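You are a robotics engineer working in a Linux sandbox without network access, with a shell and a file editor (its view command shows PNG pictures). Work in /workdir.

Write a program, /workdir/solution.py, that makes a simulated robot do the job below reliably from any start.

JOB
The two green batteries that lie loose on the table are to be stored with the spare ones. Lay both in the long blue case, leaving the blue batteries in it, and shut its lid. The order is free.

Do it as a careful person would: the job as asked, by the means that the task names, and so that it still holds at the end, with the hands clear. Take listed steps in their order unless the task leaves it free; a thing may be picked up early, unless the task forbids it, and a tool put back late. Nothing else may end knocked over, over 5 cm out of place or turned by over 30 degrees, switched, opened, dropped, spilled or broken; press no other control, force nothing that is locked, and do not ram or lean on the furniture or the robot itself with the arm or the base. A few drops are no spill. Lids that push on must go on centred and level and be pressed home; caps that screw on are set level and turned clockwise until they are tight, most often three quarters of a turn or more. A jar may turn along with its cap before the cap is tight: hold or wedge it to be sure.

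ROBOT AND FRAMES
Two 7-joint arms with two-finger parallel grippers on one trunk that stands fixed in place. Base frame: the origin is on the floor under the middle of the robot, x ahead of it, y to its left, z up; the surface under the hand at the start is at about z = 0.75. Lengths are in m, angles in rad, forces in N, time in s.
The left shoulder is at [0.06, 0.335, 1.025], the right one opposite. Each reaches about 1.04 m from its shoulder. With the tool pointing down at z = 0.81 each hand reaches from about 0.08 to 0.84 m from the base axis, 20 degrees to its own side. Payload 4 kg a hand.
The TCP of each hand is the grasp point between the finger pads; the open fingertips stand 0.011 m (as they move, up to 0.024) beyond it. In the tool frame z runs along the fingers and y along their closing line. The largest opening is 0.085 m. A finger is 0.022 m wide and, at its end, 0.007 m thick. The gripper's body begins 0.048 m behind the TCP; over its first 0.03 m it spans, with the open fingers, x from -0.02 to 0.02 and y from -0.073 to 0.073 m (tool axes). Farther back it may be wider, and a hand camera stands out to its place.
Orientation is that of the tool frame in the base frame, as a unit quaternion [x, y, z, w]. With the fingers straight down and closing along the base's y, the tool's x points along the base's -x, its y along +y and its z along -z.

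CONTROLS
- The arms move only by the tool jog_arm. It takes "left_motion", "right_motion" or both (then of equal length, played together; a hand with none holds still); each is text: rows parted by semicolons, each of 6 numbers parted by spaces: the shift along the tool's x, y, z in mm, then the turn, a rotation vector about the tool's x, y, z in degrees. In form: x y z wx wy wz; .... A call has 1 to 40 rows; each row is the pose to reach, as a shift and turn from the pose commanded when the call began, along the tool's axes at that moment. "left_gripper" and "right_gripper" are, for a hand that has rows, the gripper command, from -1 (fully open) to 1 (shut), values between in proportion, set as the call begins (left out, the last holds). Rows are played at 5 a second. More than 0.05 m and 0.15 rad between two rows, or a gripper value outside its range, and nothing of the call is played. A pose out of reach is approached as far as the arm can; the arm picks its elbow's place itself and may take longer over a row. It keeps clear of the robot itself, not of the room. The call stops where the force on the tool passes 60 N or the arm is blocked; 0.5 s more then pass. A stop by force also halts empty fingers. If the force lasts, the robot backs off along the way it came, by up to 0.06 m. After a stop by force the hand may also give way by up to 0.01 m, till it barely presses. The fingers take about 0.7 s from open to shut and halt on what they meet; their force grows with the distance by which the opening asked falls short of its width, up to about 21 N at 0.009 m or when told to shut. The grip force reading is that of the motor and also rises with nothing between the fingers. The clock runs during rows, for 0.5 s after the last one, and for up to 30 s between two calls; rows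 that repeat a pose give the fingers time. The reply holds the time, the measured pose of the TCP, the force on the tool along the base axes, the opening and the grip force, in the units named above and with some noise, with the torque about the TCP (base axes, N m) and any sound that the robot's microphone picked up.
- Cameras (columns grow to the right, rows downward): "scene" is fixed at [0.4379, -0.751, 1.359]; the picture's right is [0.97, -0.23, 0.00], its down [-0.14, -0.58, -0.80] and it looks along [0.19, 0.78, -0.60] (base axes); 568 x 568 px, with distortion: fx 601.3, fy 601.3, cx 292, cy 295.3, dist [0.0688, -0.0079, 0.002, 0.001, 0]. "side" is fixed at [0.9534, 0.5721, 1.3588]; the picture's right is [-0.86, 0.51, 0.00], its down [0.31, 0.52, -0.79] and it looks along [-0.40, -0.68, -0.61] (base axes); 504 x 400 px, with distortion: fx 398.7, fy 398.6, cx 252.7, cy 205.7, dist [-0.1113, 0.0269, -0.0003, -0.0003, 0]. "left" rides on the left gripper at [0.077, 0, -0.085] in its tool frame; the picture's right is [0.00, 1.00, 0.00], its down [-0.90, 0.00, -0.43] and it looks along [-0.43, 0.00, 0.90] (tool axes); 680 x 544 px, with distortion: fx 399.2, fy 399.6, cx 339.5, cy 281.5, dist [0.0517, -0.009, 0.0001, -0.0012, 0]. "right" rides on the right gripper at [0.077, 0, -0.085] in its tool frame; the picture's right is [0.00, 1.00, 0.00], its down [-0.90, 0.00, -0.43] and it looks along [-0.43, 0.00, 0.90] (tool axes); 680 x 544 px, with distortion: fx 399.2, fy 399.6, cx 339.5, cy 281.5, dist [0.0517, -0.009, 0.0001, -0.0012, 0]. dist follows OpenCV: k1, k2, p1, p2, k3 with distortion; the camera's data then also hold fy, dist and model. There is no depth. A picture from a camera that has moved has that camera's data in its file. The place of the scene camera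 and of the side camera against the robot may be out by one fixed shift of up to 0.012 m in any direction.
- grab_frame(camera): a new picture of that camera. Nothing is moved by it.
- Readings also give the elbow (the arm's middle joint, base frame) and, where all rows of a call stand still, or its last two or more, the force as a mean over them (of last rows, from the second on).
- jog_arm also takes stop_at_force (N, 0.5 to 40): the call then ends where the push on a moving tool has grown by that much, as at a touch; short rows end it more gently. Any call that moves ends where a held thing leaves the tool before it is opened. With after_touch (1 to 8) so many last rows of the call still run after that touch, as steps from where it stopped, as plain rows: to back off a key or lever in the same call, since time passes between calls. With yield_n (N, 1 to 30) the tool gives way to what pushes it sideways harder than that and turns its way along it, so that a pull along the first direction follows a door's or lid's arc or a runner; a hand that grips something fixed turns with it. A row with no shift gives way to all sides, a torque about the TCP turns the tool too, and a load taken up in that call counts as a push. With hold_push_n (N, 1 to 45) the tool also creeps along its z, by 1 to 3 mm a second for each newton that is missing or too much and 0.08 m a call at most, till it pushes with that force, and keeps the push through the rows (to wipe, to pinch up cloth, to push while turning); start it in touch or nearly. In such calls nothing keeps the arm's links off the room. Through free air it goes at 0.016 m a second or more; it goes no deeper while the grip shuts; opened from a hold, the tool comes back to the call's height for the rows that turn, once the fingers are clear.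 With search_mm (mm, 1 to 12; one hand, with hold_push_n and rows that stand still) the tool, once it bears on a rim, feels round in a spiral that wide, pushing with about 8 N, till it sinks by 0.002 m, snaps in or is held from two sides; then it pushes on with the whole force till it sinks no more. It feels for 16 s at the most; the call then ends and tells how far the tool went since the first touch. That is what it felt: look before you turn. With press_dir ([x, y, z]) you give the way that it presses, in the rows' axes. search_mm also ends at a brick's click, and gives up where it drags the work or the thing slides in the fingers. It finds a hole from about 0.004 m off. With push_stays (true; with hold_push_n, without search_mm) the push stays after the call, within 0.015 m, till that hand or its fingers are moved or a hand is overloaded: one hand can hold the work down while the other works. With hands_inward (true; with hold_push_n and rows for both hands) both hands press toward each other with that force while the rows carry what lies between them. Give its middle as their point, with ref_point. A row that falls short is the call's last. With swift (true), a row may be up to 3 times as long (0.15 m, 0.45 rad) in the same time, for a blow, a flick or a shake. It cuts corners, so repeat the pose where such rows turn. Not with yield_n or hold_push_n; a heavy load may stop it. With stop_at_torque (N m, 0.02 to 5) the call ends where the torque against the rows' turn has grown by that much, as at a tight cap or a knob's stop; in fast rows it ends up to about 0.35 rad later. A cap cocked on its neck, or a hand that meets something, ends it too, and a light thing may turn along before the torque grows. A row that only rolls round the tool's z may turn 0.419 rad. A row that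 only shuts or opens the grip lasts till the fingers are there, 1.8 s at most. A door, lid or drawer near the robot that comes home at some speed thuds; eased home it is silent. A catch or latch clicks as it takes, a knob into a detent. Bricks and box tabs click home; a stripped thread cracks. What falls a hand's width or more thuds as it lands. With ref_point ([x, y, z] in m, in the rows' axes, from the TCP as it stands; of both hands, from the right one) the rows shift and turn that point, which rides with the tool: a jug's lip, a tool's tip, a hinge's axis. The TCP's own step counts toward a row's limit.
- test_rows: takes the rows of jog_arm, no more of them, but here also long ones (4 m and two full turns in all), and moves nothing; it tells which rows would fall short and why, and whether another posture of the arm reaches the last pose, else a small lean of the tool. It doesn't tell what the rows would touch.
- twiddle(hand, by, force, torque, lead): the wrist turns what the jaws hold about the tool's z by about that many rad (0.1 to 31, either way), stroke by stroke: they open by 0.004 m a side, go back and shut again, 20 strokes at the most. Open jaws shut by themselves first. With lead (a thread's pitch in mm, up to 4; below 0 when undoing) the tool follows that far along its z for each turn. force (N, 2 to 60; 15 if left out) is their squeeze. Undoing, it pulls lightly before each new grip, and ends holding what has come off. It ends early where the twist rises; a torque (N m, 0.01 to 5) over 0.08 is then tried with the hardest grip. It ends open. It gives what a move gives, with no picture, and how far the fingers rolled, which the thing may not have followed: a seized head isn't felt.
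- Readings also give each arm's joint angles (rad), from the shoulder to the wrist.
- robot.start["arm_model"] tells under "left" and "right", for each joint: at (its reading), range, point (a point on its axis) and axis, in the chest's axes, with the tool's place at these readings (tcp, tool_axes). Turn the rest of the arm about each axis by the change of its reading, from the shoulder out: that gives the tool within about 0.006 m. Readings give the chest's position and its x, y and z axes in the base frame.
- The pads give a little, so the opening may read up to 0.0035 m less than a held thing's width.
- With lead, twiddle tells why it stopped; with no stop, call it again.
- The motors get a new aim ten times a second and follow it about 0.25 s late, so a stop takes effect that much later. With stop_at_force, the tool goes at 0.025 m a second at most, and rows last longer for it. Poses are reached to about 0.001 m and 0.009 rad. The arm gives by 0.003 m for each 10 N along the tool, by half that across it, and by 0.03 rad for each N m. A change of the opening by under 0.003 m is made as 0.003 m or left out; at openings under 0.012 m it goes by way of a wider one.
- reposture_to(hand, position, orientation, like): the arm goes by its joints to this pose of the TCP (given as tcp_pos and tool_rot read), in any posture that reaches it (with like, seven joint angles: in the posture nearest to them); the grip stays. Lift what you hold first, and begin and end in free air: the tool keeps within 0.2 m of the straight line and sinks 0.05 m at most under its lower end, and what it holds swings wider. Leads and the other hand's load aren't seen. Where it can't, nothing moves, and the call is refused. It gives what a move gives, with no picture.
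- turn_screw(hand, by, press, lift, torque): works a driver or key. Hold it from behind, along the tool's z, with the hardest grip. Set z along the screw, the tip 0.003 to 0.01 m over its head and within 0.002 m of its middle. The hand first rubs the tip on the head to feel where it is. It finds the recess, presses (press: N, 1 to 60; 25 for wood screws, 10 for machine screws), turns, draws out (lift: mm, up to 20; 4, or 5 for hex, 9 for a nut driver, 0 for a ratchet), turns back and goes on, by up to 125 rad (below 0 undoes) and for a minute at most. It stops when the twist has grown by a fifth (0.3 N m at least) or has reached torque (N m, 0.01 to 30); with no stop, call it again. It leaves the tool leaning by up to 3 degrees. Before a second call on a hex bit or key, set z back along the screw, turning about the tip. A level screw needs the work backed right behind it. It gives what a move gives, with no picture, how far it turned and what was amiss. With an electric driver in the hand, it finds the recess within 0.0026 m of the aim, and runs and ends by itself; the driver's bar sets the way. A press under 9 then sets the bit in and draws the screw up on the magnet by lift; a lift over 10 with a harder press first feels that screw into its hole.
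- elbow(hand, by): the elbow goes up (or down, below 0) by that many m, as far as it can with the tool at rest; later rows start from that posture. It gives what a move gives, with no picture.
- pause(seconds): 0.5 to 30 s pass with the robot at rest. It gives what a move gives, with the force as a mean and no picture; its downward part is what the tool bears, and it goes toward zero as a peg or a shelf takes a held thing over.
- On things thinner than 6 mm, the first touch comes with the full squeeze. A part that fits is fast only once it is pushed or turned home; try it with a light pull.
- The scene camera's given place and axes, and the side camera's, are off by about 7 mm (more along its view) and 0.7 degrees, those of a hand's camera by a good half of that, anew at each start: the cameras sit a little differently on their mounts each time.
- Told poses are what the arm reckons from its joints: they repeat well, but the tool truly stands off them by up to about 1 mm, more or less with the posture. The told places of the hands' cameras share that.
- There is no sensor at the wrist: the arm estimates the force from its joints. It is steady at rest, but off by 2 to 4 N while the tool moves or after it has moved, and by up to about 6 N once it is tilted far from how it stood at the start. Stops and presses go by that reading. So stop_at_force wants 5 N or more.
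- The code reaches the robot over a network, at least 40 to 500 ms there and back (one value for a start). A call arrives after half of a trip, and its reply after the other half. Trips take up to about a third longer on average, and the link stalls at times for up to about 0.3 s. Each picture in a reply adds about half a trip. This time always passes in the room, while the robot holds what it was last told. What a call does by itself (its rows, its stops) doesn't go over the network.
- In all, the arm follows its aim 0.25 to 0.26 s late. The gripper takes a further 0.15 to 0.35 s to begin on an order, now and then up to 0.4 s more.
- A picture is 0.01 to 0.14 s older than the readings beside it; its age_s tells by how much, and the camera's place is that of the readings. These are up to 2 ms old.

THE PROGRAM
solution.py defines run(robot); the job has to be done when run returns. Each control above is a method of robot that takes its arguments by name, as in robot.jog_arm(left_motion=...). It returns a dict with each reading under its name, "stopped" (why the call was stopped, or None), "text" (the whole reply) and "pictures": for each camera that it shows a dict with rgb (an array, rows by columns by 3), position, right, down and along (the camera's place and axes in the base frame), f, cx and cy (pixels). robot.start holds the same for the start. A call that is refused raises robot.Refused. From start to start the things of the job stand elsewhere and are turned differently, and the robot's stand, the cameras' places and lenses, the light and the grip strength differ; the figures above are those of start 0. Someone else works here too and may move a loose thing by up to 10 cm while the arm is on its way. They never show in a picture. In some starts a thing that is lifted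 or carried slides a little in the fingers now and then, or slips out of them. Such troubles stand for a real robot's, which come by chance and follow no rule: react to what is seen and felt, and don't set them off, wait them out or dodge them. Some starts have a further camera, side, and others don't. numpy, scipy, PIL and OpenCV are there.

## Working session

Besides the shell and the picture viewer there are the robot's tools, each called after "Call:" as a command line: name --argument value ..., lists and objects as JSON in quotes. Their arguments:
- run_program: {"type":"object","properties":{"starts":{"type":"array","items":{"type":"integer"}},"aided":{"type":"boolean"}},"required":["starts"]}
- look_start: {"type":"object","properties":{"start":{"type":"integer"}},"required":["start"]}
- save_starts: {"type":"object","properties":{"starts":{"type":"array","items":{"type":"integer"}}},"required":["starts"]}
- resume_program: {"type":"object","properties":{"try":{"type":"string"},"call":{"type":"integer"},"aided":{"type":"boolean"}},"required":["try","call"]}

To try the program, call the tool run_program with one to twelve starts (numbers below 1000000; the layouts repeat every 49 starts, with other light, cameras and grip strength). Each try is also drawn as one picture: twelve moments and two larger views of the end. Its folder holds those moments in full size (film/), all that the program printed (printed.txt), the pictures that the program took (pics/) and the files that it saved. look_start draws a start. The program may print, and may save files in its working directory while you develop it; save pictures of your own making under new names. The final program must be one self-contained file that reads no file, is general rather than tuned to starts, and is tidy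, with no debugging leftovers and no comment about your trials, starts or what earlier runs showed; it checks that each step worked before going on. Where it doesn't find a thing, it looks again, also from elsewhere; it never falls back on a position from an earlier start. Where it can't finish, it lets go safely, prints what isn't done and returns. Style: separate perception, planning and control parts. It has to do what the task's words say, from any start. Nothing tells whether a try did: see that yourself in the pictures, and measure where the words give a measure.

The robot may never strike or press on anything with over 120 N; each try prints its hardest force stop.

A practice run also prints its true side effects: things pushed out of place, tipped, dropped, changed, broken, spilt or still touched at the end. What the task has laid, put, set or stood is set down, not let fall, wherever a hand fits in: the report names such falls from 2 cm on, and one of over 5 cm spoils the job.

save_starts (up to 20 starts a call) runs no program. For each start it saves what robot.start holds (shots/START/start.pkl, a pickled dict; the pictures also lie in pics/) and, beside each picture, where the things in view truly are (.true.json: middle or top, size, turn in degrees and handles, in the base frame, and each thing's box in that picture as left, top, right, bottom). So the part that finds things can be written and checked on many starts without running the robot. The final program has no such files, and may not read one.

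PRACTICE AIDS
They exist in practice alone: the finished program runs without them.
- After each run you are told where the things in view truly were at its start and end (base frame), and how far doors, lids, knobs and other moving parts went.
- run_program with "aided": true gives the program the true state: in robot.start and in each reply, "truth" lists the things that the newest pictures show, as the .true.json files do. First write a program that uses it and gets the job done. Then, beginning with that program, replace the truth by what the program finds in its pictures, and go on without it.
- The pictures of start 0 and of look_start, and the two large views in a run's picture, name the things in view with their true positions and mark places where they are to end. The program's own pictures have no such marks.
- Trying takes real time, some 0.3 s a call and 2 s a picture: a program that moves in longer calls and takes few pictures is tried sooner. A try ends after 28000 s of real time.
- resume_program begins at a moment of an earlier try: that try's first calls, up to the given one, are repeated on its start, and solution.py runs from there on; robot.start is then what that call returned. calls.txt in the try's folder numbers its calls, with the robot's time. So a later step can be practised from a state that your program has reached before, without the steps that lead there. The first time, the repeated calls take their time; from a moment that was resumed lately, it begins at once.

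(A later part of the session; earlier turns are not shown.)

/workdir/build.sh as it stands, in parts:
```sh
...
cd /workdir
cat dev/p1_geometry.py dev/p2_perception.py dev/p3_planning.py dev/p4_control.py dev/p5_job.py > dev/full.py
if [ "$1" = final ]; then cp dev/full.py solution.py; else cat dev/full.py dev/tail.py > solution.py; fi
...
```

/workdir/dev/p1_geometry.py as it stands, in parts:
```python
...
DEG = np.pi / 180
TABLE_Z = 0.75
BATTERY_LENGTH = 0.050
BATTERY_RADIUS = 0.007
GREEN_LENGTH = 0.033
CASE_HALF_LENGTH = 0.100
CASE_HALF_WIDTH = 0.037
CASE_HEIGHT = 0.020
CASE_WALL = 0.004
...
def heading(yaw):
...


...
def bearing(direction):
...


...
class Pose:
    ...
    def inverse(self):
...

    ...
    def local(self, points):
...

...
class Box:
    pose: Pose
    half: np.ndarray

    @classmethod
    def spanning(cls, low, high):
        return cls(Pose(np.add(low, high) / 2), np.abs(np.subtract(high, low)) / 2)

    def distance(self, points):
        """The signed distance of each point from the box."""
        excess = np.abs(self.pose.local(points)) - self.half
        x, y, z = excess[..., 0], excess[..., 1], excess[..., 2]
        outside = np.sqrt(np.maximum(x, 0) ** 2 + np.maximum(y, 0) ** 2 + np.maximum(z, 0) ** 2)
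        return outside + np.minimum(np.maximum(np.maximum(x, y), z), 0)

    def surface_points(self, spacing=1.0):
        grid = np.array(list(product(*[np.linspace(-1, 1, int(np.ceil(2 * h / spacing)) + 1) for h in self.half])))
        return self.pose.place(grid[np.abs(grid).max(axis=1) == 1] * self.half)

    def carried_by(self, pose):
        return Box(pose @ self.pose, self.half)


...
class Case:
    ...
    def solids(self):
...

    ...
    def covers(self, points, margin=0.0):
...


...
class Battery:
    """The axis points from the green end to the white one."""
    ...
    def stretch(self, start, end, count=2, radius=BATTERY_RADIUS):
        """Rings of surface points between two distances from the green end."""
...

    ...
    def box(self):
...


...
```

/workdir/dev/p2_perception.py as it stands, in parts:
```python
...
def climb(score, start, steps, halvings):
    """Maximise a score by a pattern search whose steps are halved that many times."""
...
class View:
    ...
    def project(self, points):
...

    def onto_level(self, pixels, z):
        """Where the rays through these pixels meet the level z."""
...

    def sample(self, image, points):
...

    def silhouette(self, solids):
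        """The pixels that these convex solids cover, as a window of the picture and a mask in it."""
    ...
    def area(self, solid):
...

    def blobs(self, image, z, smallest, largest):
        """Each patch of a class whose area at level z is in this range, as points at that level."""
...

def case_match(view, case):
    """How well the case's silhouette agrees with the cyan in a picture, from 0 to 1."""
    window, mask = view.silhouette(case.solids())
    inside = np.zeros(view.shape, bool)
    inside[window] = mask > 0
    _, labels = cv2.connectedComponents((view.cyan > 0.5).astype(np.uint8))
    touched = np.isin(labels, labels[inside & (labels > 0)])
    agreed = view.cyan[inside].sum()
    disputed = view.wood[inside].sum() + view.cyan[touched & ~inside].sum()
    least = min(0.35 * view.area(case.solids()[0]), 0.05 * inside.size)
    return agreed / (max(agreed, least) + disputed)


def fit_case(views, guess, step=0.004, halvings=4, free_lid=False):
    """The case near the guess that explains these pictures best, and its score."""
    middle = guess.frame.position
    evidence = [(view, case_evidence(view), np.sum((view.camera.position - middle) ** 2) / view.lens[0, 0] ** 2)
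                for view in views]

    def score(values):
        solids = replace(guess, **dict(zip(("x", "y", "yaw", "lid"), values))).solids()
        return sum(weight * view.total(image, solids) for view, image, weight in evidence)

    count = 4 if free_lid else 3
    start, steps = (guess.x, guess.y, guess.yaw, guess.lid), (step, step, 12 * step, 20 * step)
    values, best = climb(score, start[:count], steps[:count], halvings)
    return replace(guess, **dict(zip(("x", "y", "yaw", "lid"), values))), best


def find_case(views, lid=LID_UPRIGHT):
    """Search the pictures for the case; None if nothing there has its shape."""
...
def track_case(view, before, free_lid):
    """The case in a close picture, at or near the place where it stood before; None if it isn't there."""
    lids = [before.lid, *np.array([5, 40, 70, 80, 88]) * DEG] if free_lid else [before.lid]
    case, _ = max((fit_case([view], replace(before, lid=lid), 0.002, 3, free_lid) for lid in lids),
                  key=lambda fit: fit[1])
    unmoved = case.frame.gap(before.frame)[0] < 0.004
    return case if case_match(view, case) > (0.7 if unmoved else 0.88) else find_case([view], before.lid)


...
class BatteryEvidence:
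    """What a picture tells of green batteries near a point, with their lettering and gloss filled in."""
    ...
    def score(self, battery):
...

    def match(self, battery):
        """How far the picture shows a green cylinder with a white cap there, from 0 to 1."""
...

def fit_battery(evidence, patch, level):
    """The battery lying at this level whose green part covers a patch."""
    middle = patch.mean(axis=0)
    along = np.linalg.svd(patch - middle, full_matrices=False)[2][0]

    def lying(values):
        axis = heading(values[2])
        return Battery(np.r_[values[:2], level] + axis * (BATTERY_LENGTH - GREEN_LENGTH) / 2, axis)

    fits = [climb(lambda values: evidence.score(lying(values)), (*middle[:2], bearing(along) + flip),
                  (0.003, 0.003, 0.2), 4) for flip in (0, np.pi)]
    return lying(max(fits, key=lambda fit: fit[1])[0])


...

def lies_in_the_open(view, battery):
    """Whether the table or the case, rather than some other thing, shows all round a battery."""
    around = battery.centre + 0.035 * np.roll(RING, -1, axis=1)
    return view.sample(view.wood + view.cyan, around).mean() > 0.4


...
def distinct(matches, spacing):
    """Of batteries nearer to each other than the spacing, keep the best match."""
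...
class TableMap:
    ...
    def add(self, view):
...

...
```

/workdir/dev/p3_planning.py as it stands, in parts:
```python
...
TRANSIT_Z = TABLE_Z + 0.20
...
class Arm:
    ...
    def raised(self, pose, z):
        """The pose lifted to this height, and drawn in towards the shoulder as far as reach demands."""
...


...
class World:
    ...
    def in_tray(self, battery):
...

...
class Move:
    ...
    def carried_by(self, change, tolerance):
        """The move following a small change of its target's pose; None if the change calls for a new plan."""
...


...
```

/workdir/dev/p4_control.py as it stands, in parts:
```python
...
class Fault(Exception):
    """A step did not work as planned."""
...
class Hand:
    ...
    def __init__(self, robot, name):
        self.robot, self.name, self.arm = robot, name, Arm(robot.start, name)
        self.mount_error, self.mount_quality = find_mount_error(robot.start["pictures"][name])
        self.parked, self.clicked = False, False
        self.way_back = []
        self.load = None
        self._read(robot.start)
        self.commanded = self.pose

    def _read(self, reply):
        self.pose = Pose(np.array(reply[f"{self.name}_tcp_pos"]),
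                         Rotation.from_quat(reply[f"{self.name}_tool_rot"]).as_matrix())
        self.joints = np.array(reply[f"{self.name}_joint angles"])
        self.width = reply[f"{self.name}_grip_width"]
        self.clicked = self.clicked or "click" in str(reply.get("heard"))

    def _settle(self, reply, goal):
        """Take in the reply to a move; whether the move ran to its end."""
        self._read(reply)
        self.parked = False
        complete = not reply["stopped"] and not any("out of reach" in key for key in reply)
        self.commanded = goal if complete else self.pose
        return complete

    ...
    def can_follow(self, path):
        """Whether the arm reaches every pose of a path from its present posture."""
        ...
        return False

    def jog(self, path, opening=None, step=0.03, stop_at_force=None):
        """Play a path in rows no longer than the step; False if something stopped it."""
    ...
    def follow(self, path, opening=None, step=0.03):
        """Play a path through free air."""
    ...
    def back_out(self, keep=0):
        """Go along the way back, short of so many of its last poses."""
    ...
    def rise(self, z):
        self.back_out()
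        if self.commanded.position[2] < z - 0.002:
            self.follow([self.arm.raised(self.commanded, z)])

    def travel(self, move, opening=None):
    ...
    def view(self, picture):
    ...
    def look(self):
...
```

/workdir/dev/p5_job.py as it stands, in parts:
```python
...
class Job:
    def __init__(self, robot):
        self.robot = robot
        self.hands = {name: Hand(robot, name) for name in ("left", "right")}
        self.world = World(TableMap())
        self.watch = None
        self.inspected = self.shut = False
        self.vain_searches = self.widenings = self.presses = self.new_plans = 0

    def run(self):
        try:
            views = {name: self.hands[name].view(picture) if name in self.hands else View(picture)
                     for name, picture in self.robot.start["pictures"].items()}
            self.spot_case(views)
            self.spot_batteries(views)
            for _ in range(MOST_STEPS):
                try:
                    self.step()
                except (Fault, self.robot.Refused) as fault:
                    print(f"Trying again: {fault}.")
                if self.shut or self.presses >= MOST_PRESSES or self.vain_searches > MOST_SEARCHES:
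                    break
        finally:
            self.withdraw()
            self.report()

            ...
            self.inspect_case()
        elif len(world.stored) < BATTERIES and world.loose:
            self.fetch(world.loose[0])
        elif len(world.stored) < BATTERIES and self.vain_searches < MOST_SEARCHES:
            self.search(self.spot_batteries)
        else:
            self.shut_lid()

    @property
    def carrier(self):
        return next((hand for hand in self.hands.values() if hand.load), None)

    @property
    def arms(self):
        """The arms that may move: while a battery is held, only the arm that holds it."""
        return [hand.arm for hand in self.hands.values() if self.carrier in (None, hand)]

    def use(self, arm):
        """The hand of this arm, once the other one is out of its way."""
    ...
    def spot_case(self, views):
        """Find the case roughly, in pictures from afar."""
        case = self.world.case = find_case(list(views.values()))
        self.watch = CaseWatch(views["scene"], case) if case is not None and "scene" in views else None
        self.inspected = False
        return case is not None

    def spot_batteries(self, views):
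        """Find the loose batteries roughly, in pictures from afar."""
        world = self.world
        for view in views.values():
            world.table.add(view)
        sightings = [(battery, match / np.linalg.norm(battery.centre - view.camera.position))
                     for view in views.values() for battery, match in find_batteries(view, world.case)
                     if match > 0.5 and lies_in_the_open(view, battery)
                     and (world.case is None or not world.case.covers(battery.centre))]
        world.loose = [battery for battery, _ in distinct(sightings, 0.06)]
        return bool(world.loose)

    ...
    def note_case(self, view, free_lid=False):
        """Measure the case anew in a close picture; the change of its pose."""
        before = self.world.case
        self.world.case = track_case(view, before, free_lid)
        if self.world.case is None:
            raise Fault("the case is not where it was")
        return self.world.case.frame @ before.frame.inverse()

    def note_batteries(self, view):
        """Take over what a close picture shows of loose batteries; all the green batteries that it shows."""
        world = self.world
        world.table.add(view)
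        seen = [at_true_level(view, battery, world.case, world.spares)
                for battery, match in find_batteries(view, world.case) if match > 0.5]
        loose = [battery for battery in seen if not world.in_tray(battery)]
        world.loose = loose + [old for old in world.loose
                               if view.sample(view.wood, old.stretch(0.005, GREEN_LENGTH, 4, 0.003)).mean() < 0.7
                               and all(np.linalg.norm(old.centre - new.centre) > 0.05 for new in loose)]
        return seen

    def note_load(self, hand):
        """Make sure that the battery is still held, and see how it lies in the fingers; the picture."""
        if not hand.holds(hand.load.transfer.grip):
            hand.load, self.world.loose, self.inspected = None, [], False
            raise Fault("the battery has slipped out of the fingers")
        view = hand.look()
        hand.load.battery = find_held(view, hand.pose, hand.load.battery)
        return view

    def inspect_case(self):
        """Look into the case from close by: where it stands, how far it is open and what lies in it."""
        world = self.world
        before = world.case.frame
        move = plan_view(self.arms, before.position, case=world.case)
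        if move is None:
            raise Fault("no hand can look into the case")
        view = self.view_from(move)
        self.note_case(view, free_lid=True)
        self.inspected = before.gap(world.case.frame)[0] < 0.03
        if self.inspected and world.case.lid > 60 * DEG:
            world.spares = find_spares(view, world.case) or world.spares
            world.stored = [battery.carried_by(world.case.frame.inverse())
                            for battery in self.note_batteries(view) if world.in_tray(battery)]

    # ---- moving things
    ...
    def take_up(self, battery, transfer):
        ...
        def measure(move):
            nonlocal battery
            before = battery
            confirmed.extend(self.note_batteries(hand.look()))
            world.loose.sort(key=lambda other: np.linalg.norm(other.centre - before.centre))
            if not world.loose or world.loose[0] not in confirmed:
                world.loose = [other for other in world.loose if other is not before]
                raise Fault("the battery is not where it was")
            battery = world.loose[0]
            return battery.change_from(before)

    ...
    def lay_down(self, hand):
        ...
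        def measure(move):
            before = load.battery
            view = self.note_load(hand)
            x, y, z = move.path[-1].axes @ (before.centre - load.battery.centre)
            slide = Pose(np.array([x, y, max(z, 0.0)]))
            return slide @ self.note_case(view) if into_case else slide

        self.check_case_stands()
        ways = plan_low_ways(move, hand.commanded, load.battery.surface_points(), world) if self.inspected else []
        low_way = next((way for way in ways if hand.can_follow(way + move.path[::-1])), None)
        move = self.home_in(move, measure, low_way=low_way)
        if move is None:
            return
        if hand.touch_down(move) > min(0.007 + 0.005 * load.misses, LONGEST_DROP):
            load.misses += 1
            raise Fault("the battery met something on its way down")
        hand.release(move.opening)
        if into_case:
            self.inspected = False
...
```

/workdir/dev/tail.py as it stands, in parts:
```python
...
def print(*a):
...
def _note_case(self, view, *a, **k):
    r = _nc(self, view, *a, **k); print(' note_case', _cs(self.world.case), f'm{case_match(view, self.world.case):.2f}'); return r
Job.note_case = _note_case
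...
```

View /workdir/pics/m.png

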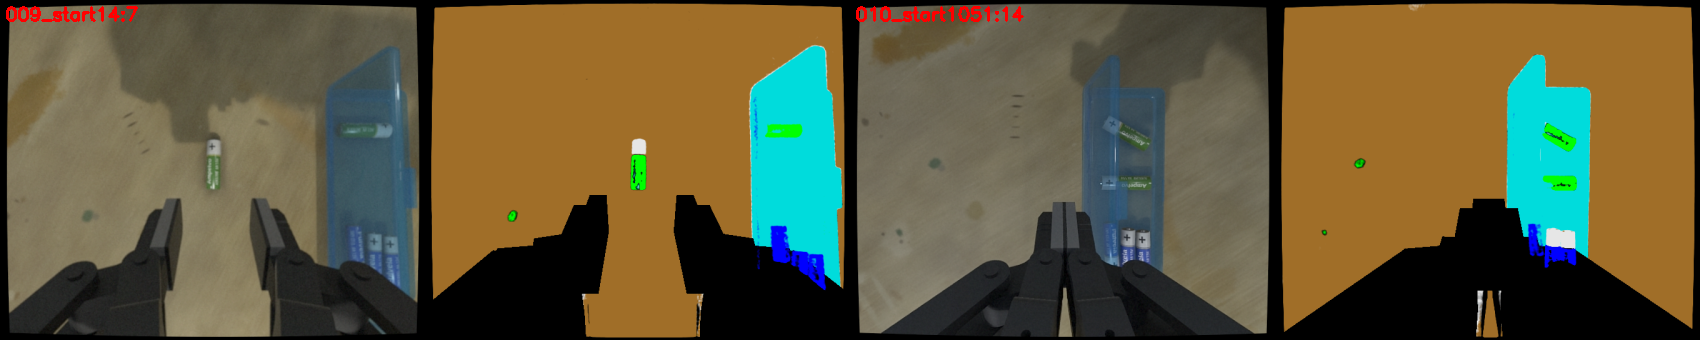

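```bash
cd /workdir && cat > ed.py <<'EOF'
def sub(path, old, new, count=1):
    path='/workdir/dev/'+path
    s=open(path).read()
    assert s.count(old)>=1, (path, old)
    open(path,'w').write(s.replace(old,new,count))
def between(path, a, b, new):
    path='/workdir/dev/'+path
    s=open(path).read(); i=s.index(a); j=s.index(b,i) if b else len(s)
    open(path,'w').write(s[:i]+new+s[j:])
G,Q,P,C,J='p1_geometry.py','p2_perception.py','p3_planning.py','p4_control.py','p5_job.py'
EOF
python - <<'EOF'
from ed import *
sub(G,'''    @property
    def frame(self):
        side =''','''    @classmethod
    def about_green(cls, middle, axis):
        """The battery whose green part has this middle."""
        return cls(middle + axis * (BATTERY_LENGTH - GREEN_LENGTH) / 2, axis)

    @property
    def frame(self):
        side =''')
between(Q,'def case_match','def fit_case','''def case_match(view, case, expected=False):
    """How well the case's silhouette agrees with the cyan in a picture, from 0 to 1.

    A good part of it has to show, unless the case is expected just there."""
    window, mask = view.silhouette(case.solids())
    inside = np.zeros(view.shape, bool)
    inside[window] = mask > 0
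    _, labels = cv2.connectedComponents((view.cyan > 0.5).astype(np.uint8))
    touched = np.isin(labels, labels[inside & (labels > 0)])
    agreed = view.cyan[inside].sum()
    disputed = view.wood[inside].sum() + view.cyan[touched & ~inside].sum()
    enough = max(agreed, min(0.35 * view.area(case.solids()[0]), 0.05 * inside.size))
    return (enough if expected else agreed) / (enough + disputed)


''')
sub(Q,"case_match(view, case) > (0.7 if unmoved else 0.88)","case_match(view, case, unmoved) > (0.75 if unmoved else 0.88)")
sub(Q,'''    return case if case_match(view, case, unmoved) > (0.75 if unmoved else 0.88) else find_case([view], before.lid)
''','''    if case_match(view, case, unmoved) > (0.75 if unmoved else 0.88):
        return case
    return find_case([view], before.lid)
''')
between(Q,'def fit_battery','def lies_in_the_open','''def covering(patch):
    """The two lying batteries, one each way round, whose green part lies along a patch."""
    middle = patch.mean(axis=0)
    along = heading(bearing(np.linalg.svd(patch - middle, full_matrices=False)[2][0]))
    return [Battery.about_green(middle, way * along) for way in (1, -1)]


def fit_one(evidence, patch):
    def lying(values):
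        return Battery.about_green(np.r_[values[:2], patch[0, 2]], heading(values[2]))

    fits = [climb(lambda values: evidence.score(lying(values)), (*patch.mean(axis=0)[:2], bearing(guess.axis)),
                  (0.003, 0.003, 0.2), 4) for guess in covering(patch)]
    return lying(max(fits, key=lambda fit: fit[1])[0])


def fit_two(evidence, patch):
    """Two batteries that touch, by the best of many cuts through their common patch."""
    cuts = [np.array_split(patch[np.argsort(patch @ heading(angle))], 2) for angle in np.arange(18) * 10 * DEG]
    pairs = [[max(covering(half), key=evidence.score) for half in halves] for halves in cuts]
    return max(pairs, key=lambda pair: sum(map(evidence.score, pair)))


def find_batteries(view, case):
    """The green batteries that lie in view, on the table or in the case, each with its match."""
    joined = cv2.morphologyEx(view.green, cv2.MORPH_CLOSE, np.ones((3, 3)))
    found = []
    for patch in view.blobs(joined, TABLE_Z + BATTERY_RADIUS, 0.00012, 0.0018):
        if case is not None and case.covers(patch.mean(axis=0)):
            patch = view.onto_level(view.project(patch), TABLE_Z + CASE_WALL + BATTERY_RADIUS)
        evidence = BatteryEvidence(view, patch.mean(axis=0))
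        batteries = [fit_one(evidence, patch)]
        if len(patch) > 1.4 * view.area(batteries[0].stretch(0, GREEN_LENGTH)):
            batteries = fit_two(evidence, patch)
        found += [(battery, evidence.match(battery)) for battery in batteries]
    return distinct([pair for pair in found if pair[1] > 0.5], 0.008)


def as_it_rests(view, battery, case, spares):
    """A battery seen over the case: on the tray's floor, or else higher up, on the rim or on the spares."""
    def crosses_rim(candidate):
        core = np.abs(case.frame.local(candidate.stretch(0.006, BATTERY_LENGTH - 0.006, radius=0.0)))
        return np.any(core[:, :2] > (CASE_HALF_LENGTH - CASE_WALL, CASE_HALF_WIDTH - CASE_WALL))

    cap = battery.stretch(GREEN_LENGTH + 0.004, BATTERY_LENGTH - 0.004, radius=0.003)
    if crosses_rim(battery) and view.sample(view.pale, cap).mean() < 0.3:
        # The cap doesn't show through the lid, so it is at the end where there is room for it.
        battery = Battery(battery.centre - (BATTERY_LENGTH - GREEN_LENGTH) * battery.axis, -battery.axis)
    if crosses_rim(battery) or any(box.distance(case.frame.local(battery.centre)) < -0.005 for box in spares):
        level = TABLE_Z + CASE_HEIGHT + BATTERY_RADIUS
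        return Battery(view.onto_level(view.project([battery.centre]), level)[0], battery.axis)
    return battery


''')
sub(C,'''        self.parked, self.clicked = False, False
''','''        self.parked = self.clicked = False
''')
sub(C,'''        self.width = reply[f"{self.name}_grip_width"]
''','''        self.width = reply[f"{self.name}_grip_width"]
        self.stopped = reply.get("stopped")
''')
sub(C,'complete = not reply["stopped"] and','complete = not self.stopped and')
sub(C,'''        self.back_out()
        if self.commanded.position[2] < z - 0.002:
            self.follow([self.arm.raised(self.commanded, z)])
''','''        """Go up to this height, or as near to it as the joints allow."""
        self.back_out()
        if self.commanded.position[2] < z - 0.002:
            if not self.jog([self.arm.raised(self.commanded, z)]) and self.stopped:
                raise Fault(f"the {self.name} hand was stopped on its way up")
''')
sub(J,'''        self.inspected = self.shut = False
''','''        self.located = self.inspected = self.shut = False
''')
sub(J,'''                    print(f"Trying again: {fault}.")
''','''                    print(f"Looking again, as {fault}.")
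                    self.inspected = False
''')
sub(J,'''        self.inspected = False
        return case is not None''','''        self.located = self.inspected = False
        return case is not None''')
sub(J,"if match > 0.5 and lies_in_the_open(view, battery)\n                     and (world.case is None","if lies_in_the_open(view, battery)\n                     and (world.case is None")
sub(J,'''            raise Fault("the case is not where it was")
''','''            raise Fault("the case is not where it was")
        self.located = True
''')
between(J,'    def note_batteries','    def note_load','''    def note_batteries(self, view, over_case):
        """Take over what a close picture shows of loose batteries; those that it shows, if wanted over the case too."""
        world = self.world
        world.table.add(view)
        seen = []
        for battery, _ in find_batteries(view, world.case):
            if not world.case.covers(battery.centre):
                seen.append(battery)
            elif over_case:
                seen.append(as_it_rests(view, battery, world.case, world.spares))
        loose = [battery for battery in seen if not world.in_tray(battery)]
        world.loose = loose + [old for old in world.loose
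                               if view.sample(view.wood, old.stretch(0.005, GREEN_LENGTH, 4, 0.003)).mean() < 0.7
                               and all(np.linalg.norm(old.centre - new.centre) > 0.05 for new in seen)]
        return seen

''')
sub(J,'''            hand.load, self.world.loose, self.inspected = None, [], False
''','''            hand.load = None
''')
sub(J,'''            world.stored = [battery.carried_by(world.case.frame.inverse())
                            for battery in self.note_batteries(view) if world.in_tray(battery)]
''','''            world.stored = [battery.carried_by(world.case.frame.inverse())
                            for battery in self.note_batteries(view, over_case=True) if world.in_tray(battery)]
''')
sub(J,"confirmed.extend(self.note_batteries(hand.look()))","confirmed.extend(self.note_batteries(hand.look(), world.case.covers(before.centre)))")
sub(J,'''world) if self.inspected else []
        low_way = next((way for way in ways if hand.can_follow(way + move.path[::-1])), None)
''','''world) if self.located else []
        onward = move.path[::-1] + [hand.arm.raised(move.path[0], TRANSIT_Z)]
        low_way = next((way for way in ways if hand.can_follow(way + onward)), None)
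''')
sub('tail.py',"m{case_match(view, self.world.case):.2f}","m{case_match(view, self.world.case, True):.2f}")
EOF
./build.sh; awk 'length>120{print FILENAME": "FNR}' dev/p?_*.py; python t_pair.py runs/010_start1060 'runs/013*' | cut -c1-230 | grep -v '\[\]$' | head -24;  grep -A14 -B3 HIGHCARRY runs/013_start1060/log.txt runs/013_start1072/log.txt -h | cut -c1-200 | grep -v jog_
```

```text
1646 solution.py
runs/010_start1060 15 left [([0.828, 0.084, 0.761], 124.0), ([0.842, 0.09, 0.761], 124.0)] -> [([0.843, 0.089, 0.761], 123, np.float64(1.0)), ([0.829, 0.084, 0.761], 123, np.float64(0.99))]
runs/010_start1060 18 right [([0.828, 0.084, 0.761], 124.0), ([0.842, 0.09, 0.761], 124.0)] -> [([0.84, 0.088, 0.761], 130, np.float64(0.97)), ([0.827, 0.08, 0.761], 129, np.float64(0.97))]
runs/010_start1060 19 left [([0.828, 0.084, 0.761], 124.0), ([0.842, 0.09, 0.761], 124.0)] -> [([0.834, 0.074, 0.761], -133, np.float64(1.0)), ([0.856, 0.073, 0.761], 31, np.float64(1.0))]
runs/010_start1060 20 left [([0.828, 0.084, 0.761], 124.0), ([0.842, 0.09, 0.761], 124.0)] -> [([0.843, 0.088, 0.761], 122, np.float64(1.0)), ([0.828, 0.083, 0.761], 123, np.float64(1.0))]
runs/013_start1072 16 left [([0.611, 0.248, 0.787], 174.0), ([0.614, 0.273, 0.761], 175.0)] -> [([0.608, 0.25, 0.761], 175, np.float64(1.0)), ([0.614, 0.273, 0.761], 174, np.float64(1.0))]
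runs/013_start1072 17 left [([0.612, 0.248, 0.761], 174.0), ([0.614, 0.273, 0.761], 175.0)] -> [([0.613, 0.273, 0.761], 175, np.float64(1.0)), ([0.611, 0.249, 0.761], 177, np.float64(1.0))]
runs/013_start1072 18 left [([0.612, 0.248, 0.761], 174.0), ([0.614, 0.273, 0.761], 175.0)] -> [([0.614, 0.273, 0.761], 175, np.float64(1.0)), ([0.611, 0.249, 0.761], 175, np.float64(1.0))]
runs/013_start1072 19 left [([0.612, 0.248, 0.761], 174.0), ([0.614, 0.273, 0.761], 175.0)] -> [([0.614, 0.273, 0.761], 175, np.float64(1.0)), ([0.611, 0.249, 0.761], 174, np.float64(1.0))]
runs/013_start25 21 right [([0.617, -0.148, 0.761], -132.0), ([0.596, -0.134, 0.79], -132.0)] -> [([0.596, -0.137, 0.761], -128, np.float64(1.0)), ([0.616, -0.149, 0.761], -132, np.float64(1.0))]
runs/013_start26 15 left [([0.719, -0.036, 0.761], 102.0), ([0.746, -0.031, 0.791], 101.0)] -> [([0.742, -0.029, 0.761], 105, np.float64(1.0)), ([0.719, -0.035, 0.761], 101, np.float64(1.0))]
runs/013_start26 16 left [([0.719, -0.036, 0.761], 102.0), ([0.746, -0.03, 0.761], 102.0)] -> [([0.747, -0.029, 0.761], 101, np.float64(1.0)), ([0.72, -0.035, 0.761], 102, np.float64(1.0))]
runs/013_start26 17 left [([0.719, -0.036, 0.761], 102.0), ([0.746, -0.03, 0.761], 102.0)] -> [([0.745, -0.029, 0.761], 104, np.float64(1.0)), ([0.718, -0.035, 0.761], 104, np.float64(1.0))]
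runs/013_start26 18 left [([0.719, -0.036, 0.761], 102.0), ([0.746, -0.03, 0.761], 102.0)] -> [([0.75, -0.046, 0.761], -76, np.float64(1.0))]
runs/013_start27 15 left [([0.543, 0.312, 0.761], -67.0), ([0.522, 0.303, 0.789], -68.0)] -> [([0.544, 0.31, 0.761], -66, np.float64(0.92)), ([0.529, 0.302, 0.761], -75, np.float64(0.78))]
runs/013_start27 16 left [([0.543, 0.312, 0.761], -67.0), ([0.523, 0.303, 0.761], -67.0)] -> [([0.543, 0.31, 0.761], -67, np.float64(1.0)), ([0.523, 0.301, 0.761], -67, np.float64(1.0))]
runs/013_start27 17 left [([0.543, 0.312, 0.761], -67.0), ([0.523, 0.303, 0.761], -67.0)] -> [([0.543, 0.31, 0.761], -69, np.float64(1.0)), ([0.523, 0.301, 0.761], -67, np.float64(1.0))]
runs/013_start27 18 left [([0.543, 0.312, 0.761], -67.0), ([0.523, 0.303, 0.761], -67.0)] -> [([0.543, 0.31, 0.761], -68, np.float64(1.0)), ([0.523, 0.301, 0.761], -68, np.float64(1.0))]
  #51 test_rows left hand would fall short: row 3, 4, 5, 6, 7, 8, 9, 10, 11, 12, 13 (row 3: joint 7 at its end (1 is at the shoulder); short by 0.072 m and 0.157 rad; another posture of the arm reache
  #52 test_rows left hand would fall short: row 9, 10, 11, 12, 13, 14 (row 9: joint 7 at its end (1 is at the shoulder); short by 0.0 m and 2.374 rad; another posture of the arm reaches the last pose)
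  #53 test_rows left hand would fall short: row 8, 9, 10, 11 (row 8: joint 7 at its end (1 is at the shoulder); short by 0.04 m and 1.937 rad; another posture of the arm reaches the last pose)
 home_in left cost 6.0 goal [0.8237 0.0672 0.786 ] tilt 30 reach 0.703 HIGHCARRY
  #56 reposture_to REFUSED it found no way there; nothing moved
  #60 shot 13 left remote[0.658, 0.016, 0.757]y-77.0 remote[0.811, 0.031, 0.881]y-78.0 blue c[0.8, 0.113, 0.808]y89.2 blue c[0.824, 0.078, 0.76]y35.0
 find_held: [-1.5  0.  23.5] [ 0.98  0.   -0.21] world [0.8117 0.0314 0.8792] y-78 (0.0s)
 note_case 0.8247 0.0788 y35.2 lid 88.6 m0.96
  #63 shot 14 left remote[0.658, 0.016, 0.757]y-77.0 remote[0.829, 0.078, 0.798]y-79.0 blue c[0.8, 0.113, 0.808]y89.2 blue c[0.824, 0.078, 0.76]y35.0
 find_held: [-1.5  0.  23. ] [ 0.98  0.   -0.21] world [0.8301 0.0781 0.7964] y-78 (0.0s)
 note_case 0.8240 0.0788 y35.2 lid 88.6 m0.97
--
 find_held: [-4.4  0.  17.8] [0. 1. 0.] world [0.6836 0.1388 0.7857] y-56 (0.0s)
  #18 shot 5 scene remote[0.913, 0.009, 0.757]y-129.0 remote[0.683, 0.138, 0.785]y-56.0 blue c[0.648, 0.217, 0.809]y79.9 blue c[0.652, 0.253, 0.76]y174.0
 watch 0.007 usual 0.010
 home_in left cost 0.7 goal [0.6135 0.2708 0.7798] tilt 10 reach 0.562 HIGHCARRY
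  #21 t52.8 repo l [0.6152, 0.2868, 0.9493] F[-0.1, 0.5, 1.4] w0.0504 q[-0.1, 0.7, -0.1, 1.2, -0.1, 1.3, 1.7]  
  #23 shot 6 left remote[0.913, 0.009, 0.757]y-129.0 remote[0.615, 0.288, 0.881]y174.0 blue c[0.648, 0.217, 0.809]y79.9 blue c[0.652, 0.253, 0.76]y174.0
 find_held: [-4.4  0.  17.6] [0. 1. 0.] world [0.6154 0.2878 0.8818] y174 (0.0s)
 note_case 0.6518 0.2524 y174.1 lid 79.2 m0.99
  #26 shot 7 left remote[0.913, 0.009, 0.757]y-129.0 remote[0.614, 0.273, 0.788]y175.0 blue c[0.648, 0.217, 0.809]y79.9 blue c[0.652, 0.253, 0.76]y174.0
 find_held: [-4.4  0.  17.3] [0. 1. 0.] world [0.6135 0.2717 0.7899] y174 (0.0s)
 note_case 0.6525 0.2524 y174.2 lid 79.2 m0.99
```

```bash
cd /workdir && ls && cat build.sh && wc -l dev/*.py && cat dev/p1_geometry.py
```

```text
ana.py
ana2.py
ana3.py
ana_common.py
build.sh
cal.py
cal2.py
calX.pkl
calX2.pkl
cls.py
col.py
dev
dev_v1
ed.py
g1.py
mont.py
ortho.py
pics
runs
sheet.py
shots
solution.py
start0
summ.py
t_brute.py
t_close.py
t_cls.py
t_fp.py
t_mask.py
t_pair.py
t_plan.py
t_push.py
t_shape.py
t_start.py
t_vis.py
z.py
#!/bin/bash
cd /workdir
cat dev/p1_geometry.py dev/p2_perception.py dev/p3_planning.py dev/p4_control.py dev/p5_job.py > dev/full.py
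if [ "$1" = final ]; then cp dev/full.py solution.py; else cat dev/full.py dev/tail.py > solution.py; fi
python -c "import solution" && wc -l solution.py
    42 dev/e1.py
  1556 dev/full.py
    69 dev/lib0.py
   265 dev/p1_geometry.py
   377 dev/p2_perception.py
   430 dev/p3_planning.py
   150 dev/p4_control.py
   334 dev/p5_job.py
   539 dev/perc.py
   907 dev/plan.py
  1433 dev/solution_v1.py
    90 dev/tail.py
  6192 total
"""Store the two loose green batteries in the long blue case and shut its lid.

The file has five parts:
  Geometry    frames, and the shapes of the case, a battery and the gripper
  Perception  colour classes and silhouette fits in the pictures
  Planning    arm kinematics, and the choice of views, grasps, places and the push on the lid
  Control     moves of one hand
  The job     the steps in their order, each checked before the next

Lengths are in m, angles in rad and forces in N.
"""
from contextlib import suppress
from dataclasses import dataclass, field, replace
from functools import lru_cache, partial
from itertools import islice, product

import cv2
import numpy as np
from scipy.ndimage import map_coordinates
from scipy.spatial.transform import Rotation

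# ======================================================================================
# Geometry
# ======================================================================================

X, Y, Z = np.eye(3)
DEG = np.pi / 180
TABLE_Z = 0.75

BATTERY_LENGTH = 0.050
BATTERY_RADIUS = 0.007
GREEN_LENGTH = 0.033

CASE_HALF_LENGTH = 0.100
CASE_HALF_WIDTH = 0.037
CASE_HEIGHT = 0.020
CASE_WALL = 0.004
HINGE_Y = 0.0375
LID_WIDTH = HINGE_Y + CASE_HALF_WIDTH
LID_THICKNESS = 0.007
LID_UPRIGHT = 80 * DEG

FULL_OPENING = 0.085
FINGER_HALF_WIDTH = 0.011
CAMERA_POSITION = np.array([0.0769, 0.0, -0.0845])
CAMERA_AXES = np.array([[0.0, -0.9028, -0.4301], [1.0, 0.0, 0.0], [0.0, -0.4301, 0.9028]])


def unit(vector):
    return np.asarray(vector, float) / np.linalg.norm(vector)


def heading(yaw):
    return np.array([np.cos(yaw), np.sin(yaw), 0.0])


def turn(axis, angle):
    return cv2.Rodrigues(np.asarray(axis, float) * angle)[0]


def bearing(direction):
    return np.arctan2(direction[1], direction[0])


def rotation_vector(matrix):
    return Rotation.from_matrix(matrix).as_rotvec()


def axes_from(z, towards_x):
    """Axes as columns, with this z and with x as near as can be to the other direction."""
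    z = unit(z)
    x = unit(towards_x - z * (towards_x @ z))
    return np.column_stack([x, np.cross(z, x), z])


@dataclass
class Pose:
    position: np.ndarray
    axes: np.ndarray = field(default_factory=lambda: np.eye(3))

    def __matmul__(self, other):
        return Pose(self.place(other.position), self.axes @ other.axes)

    def inverse(self):
        return Pose(-self.position @ self.axes, self.axes.T)

    def place(self, points):
        return np.asarray(points) @ self.axes.T + self.position

    def local(self, points):
        return (np.asarray(points) - self.position) @ self.axes

    def shifted(self, shift):
        return Pose(self.position + shift, self.axes)

    def at_height(self, z):
        return self.shifted((z - self.position[2]) * Z)

    def towards(self, other, share):
        swing = rotation_vector(self.axes.T @ other.axes)
        return Pose(self.position + share * (other.position - self.position), self.axes @ turn(swing, share))

    def gap(self, other):
        """The distance and the angle between two poses."""
        return (np.linalg.norm(other.position - self.position),
                np.linalg.norm(rotation_vector(self.axes.T @ other.axes)))


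def subdivide(path, step, angle_step=0.1):
    """A path with poses put in between, so that none is farther from the one before than the steps."""
    poses = path[:1]
    for first, last in zip(path, path[1:]):
        distance, angle = first.gap(last)
        count = int(max(distance / step, angle / angle_step)) + 1
        poses += [first.towards(last, (index + 1) / count) for index in range(count)]
    return poses


@dataclass
class Box:
    pose: Pose
    half: np.ndarray

    @classmethod
    def spanning(cls, low, high):
        return cls(Pose(np.add(low, high) / 2), np.abs(np.subtract(high, low)) / 2)

    def distance(self, points):
        """The signed distance of each point from the box."""
        excess = np.abs(self.pose.local(points)) - self.half
        x, y, z = excess[..., 0], excess[..., 1], excess[..., 2]
        outside = np.sqrt(np.maximum(x, 0) ** 2 + np.maximum(y, 0) ** 2 + np.maximum(z, 0) ** 2)
        return outside + np.minimum(np.maximum(np.maximum(x, y), z), 0)

    def surface_points(self, spacing=1.0):
        grid = np.array(list(product(*[np.linspace(-1, 1, int(np.ceil(2 * h / spacing)) + 1) for h in self.half])))
        return self.pose.place(grid[np.abs(grid).max(axis=1) == 1] * self.half)

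    def carried_by(self, pose):
        return Box(pose @ self.pose, self.half)


def rounded_slab(layers):
    """Points of a convex slab over the case's outline, from pairs of a height and an inset."""
    corner = [(-0.006, 0.0), (-0.0018, -0.0018), (0.0, -0.006)]
    return np.array([(sx * (CASE_HALF_LENGTH - inset + dx), sy * (CASE_HALF_WIDTH - inset + dy), z)
                     for (z, inset), (dx, dy), sx, sy in product(layers, corner, (1, -1), (1, -1))])


TRAY_SHAPE = rounded_slab([(0.0, 0.002), (0.003, 0.0), (CASE_HEIGHT, 0.0)])
LID_SHAPE = rounded_slab([(0.0, 0.0), (LID_THICKNESS - 0.002, 0.0), (LID_THICKNESS, 0.002)]) - HINGE_Y * Y
LID_PLATE = Box.spanning((-CASE_HALF_LENGTH, -LID_WIDTH, 0), (CASE_HALF_LENGTH, 0, LID_THICKNESS))
LID_TAB = Box.spanning((-0.016, -LID_WIDTH - 0.004, -0.008), (0.016, -LID_WIDTH, LID_THICKNESS))
RING = np.array([(0.0, np.cos(a), np.sin(a)) for a in np.arange(12) * 30 * DEG])


@dataclass
class Case:
    """The case's frame lies on the table under its middle, with y towards the hinge."""
    x: float
    y: float
    yaw: float
    lid: float = LID_UPRIGHT

    @property
    def frame(self):
        return Pose(np.array([self.x, self.y, TABLE_Z]), turn(Z, self.yaw))

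    @property
    def lid_frame(self):
        """On the hinge; the lid lies along -y and its outer face looks along z."""
        return self.frame @ Pose(HINGE_Y * Y + CASE_HEIGHT * Z, turn(X, -self.lid))

    def solids(self):
        return [self.frame.place(TRAY_SHAPE), self.lid_frame.place(LID_SHAPE)]

    def walls(self):
        outer = np.array([CASE_HALF_LENGTH, CASE_HALF_WIDTH, CASE_HEIGHT])
        inner_corners = [(-outer[0], outer[1] - CASE_WALL, 0), (outer[0] - CASE_WALL, -outer[1], 0)]
        return [Box.spanning(np.multiply(corner, flip), outer * flip).carried_by(self.frame)
                for corner in inner_corners for flip in ((1, 1, 1), (-1, -1, 1))]

    def lid_boxes(self):
        return [box.carried_by(self.lid_frame) for box in (LID_PLATE, LID_TAB)]

    def covers(self, points, margin=0.0):
        local = np.abs(self.frame.local(points))
        return (local[..., 0] < CASE_HALF_LENGTH + margin) & (local[..., 1] < CASE_HALF_WIDTH + margin)


@dataclass(eq=False)
class Battery:
    """The axis points from the green end to the white one."""
    centre: np.ndarray
    axis: np.ndarray

    @classmethod
    def about_green(cls, middle, axis):
        """The battery whose green part has this middle."""
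        return cls(middle + axis * (BATTERY_LENGTH - GREEN_LENGTH) / 2, axis)

    @property
    def frame(self):
        side = unit(np.cross(Z if abs(self.axis[2]) < 0.9 else Y, self.axis))
        return Pose(self.centre, np.column_stack([self.axis, side, np.cross(self.axis, side)]))

    def carried_by(self, pose):
        return Battery(pose.place(self.centre), pose.axes @ self.axis)

    def pointing(self, direction):
        """The battery turned end for end, if that brings its axis nearer to the direction."""
        return Battery(self.centre, self.axis * np.copysign(1, self.axis @ direction))

    def change_from(self, other):
        """The least shift and turn that bring the other battery here, either end first."""
        return self.pointing(other.axis).frame @ other.frame.inverse()

    def stretch(self, start, end, count=2, radius=BATTERY_RADIUS):
        """Rings of surface points between two distances from the green end."""
        stations = np.linspace(start, end, count) - BATTERY_LENGTH / 2
        return self.frame.place((stations[:, None, None] * X + radius * RING).reshape(-1, 3))

    def surface_points(self):
        return self.stretch(0, BATTERY_LENGTH, 7)

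    def box(self):
        return Box(self.frame, np.array([BATTERY_LENGTH / 2, BATTERY_RADIUS, BATTERY_RADIUS]))


def fingertip(opening):
    """How far the fingertips stand beyond the TCP; they swing on a parallel linkage."""
    return np.sqrt(0.0575 ** 2 - (opening / 2 - 0.0056) ** 2) - 0.033


def finger_boxes(opening):
    """Both fingers with their links, in the tool frame."""
    inner, tip = opening / 2, fingertip(opening)

    def link(start, end, half_width, half_thickness):
        start, end = np.r_[0.0, start], np.r_[0.0, end]
        half = np.array([half_width, half_thickness, np.linalg.norm(end - start) / 2 + 0.003])
        return Box(Pose((start + end) / 2, axes_from(end - start, X)), half)

    heel = (inner + 0.028, tip - 0.046)
    knuckle = (0.058 + 0.22 * inner, -0.064 - 0.56 * inner)
    finger = [Box.spanning((-FINGER_HALF_WIDTH, inner, tip - 0.038), (FINGER_HALF_WIDTH, inner + 0.008, tip)),
              Box.spanning((-0.009, inner + 0.008, tip - 0.038), (0.009, inner + 0.0145, tip - 0.006)),
              link((inner + 0.012, tip - 0.044), heel, 0.0135, 0.006),
              link(heel, knuckle, 0.0135, 0.006),
              link((inner + 0.011, tip - 0.044), (0.013, -0.080), 0.0195, 0.006)]
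    return finger + [box.carried_by(Pose(np.zeros(3), turn(Z, np.pi))) for box in finger]


@lru_cache(maxsize=None)
def gripper_points(opening):
    """Points on the surface of the gripper, its camera and the wrist, in the tool frame."""
    body = [Box.spanning((-0.020, -0.025, -0.080), (0.020, 0.025, -0.048)),
            Box.spanning((-0.022, -0.043, -0.100), (0.022, 0.043, -0.070)),
            Box.spanning((-0.057, -0.020, -0.122), (-0.028, 0.020, -0.080)),
            Box.spanning((0.038, -0.008, -0.128), (0.062, 0.008, -0.100)),
            Box.spanning((0.060, -0.020, -0.122), (0.108, 0.020, -0.074)),
            Box.spanning((0.038, -0.046, -0.180), (0.085, 0.046, -0.128))]
    wrist = [0.042 * np.roll(RING, -1, axis=1) + z * Z for z in np.arange(-0.095, -0.23, -0.015)]
    return np.vstack([box.surface_points(0.008) for box in finger_boxes(opening)]
                     + [box.surface_points(0.012) for box in body] + wrist)
```

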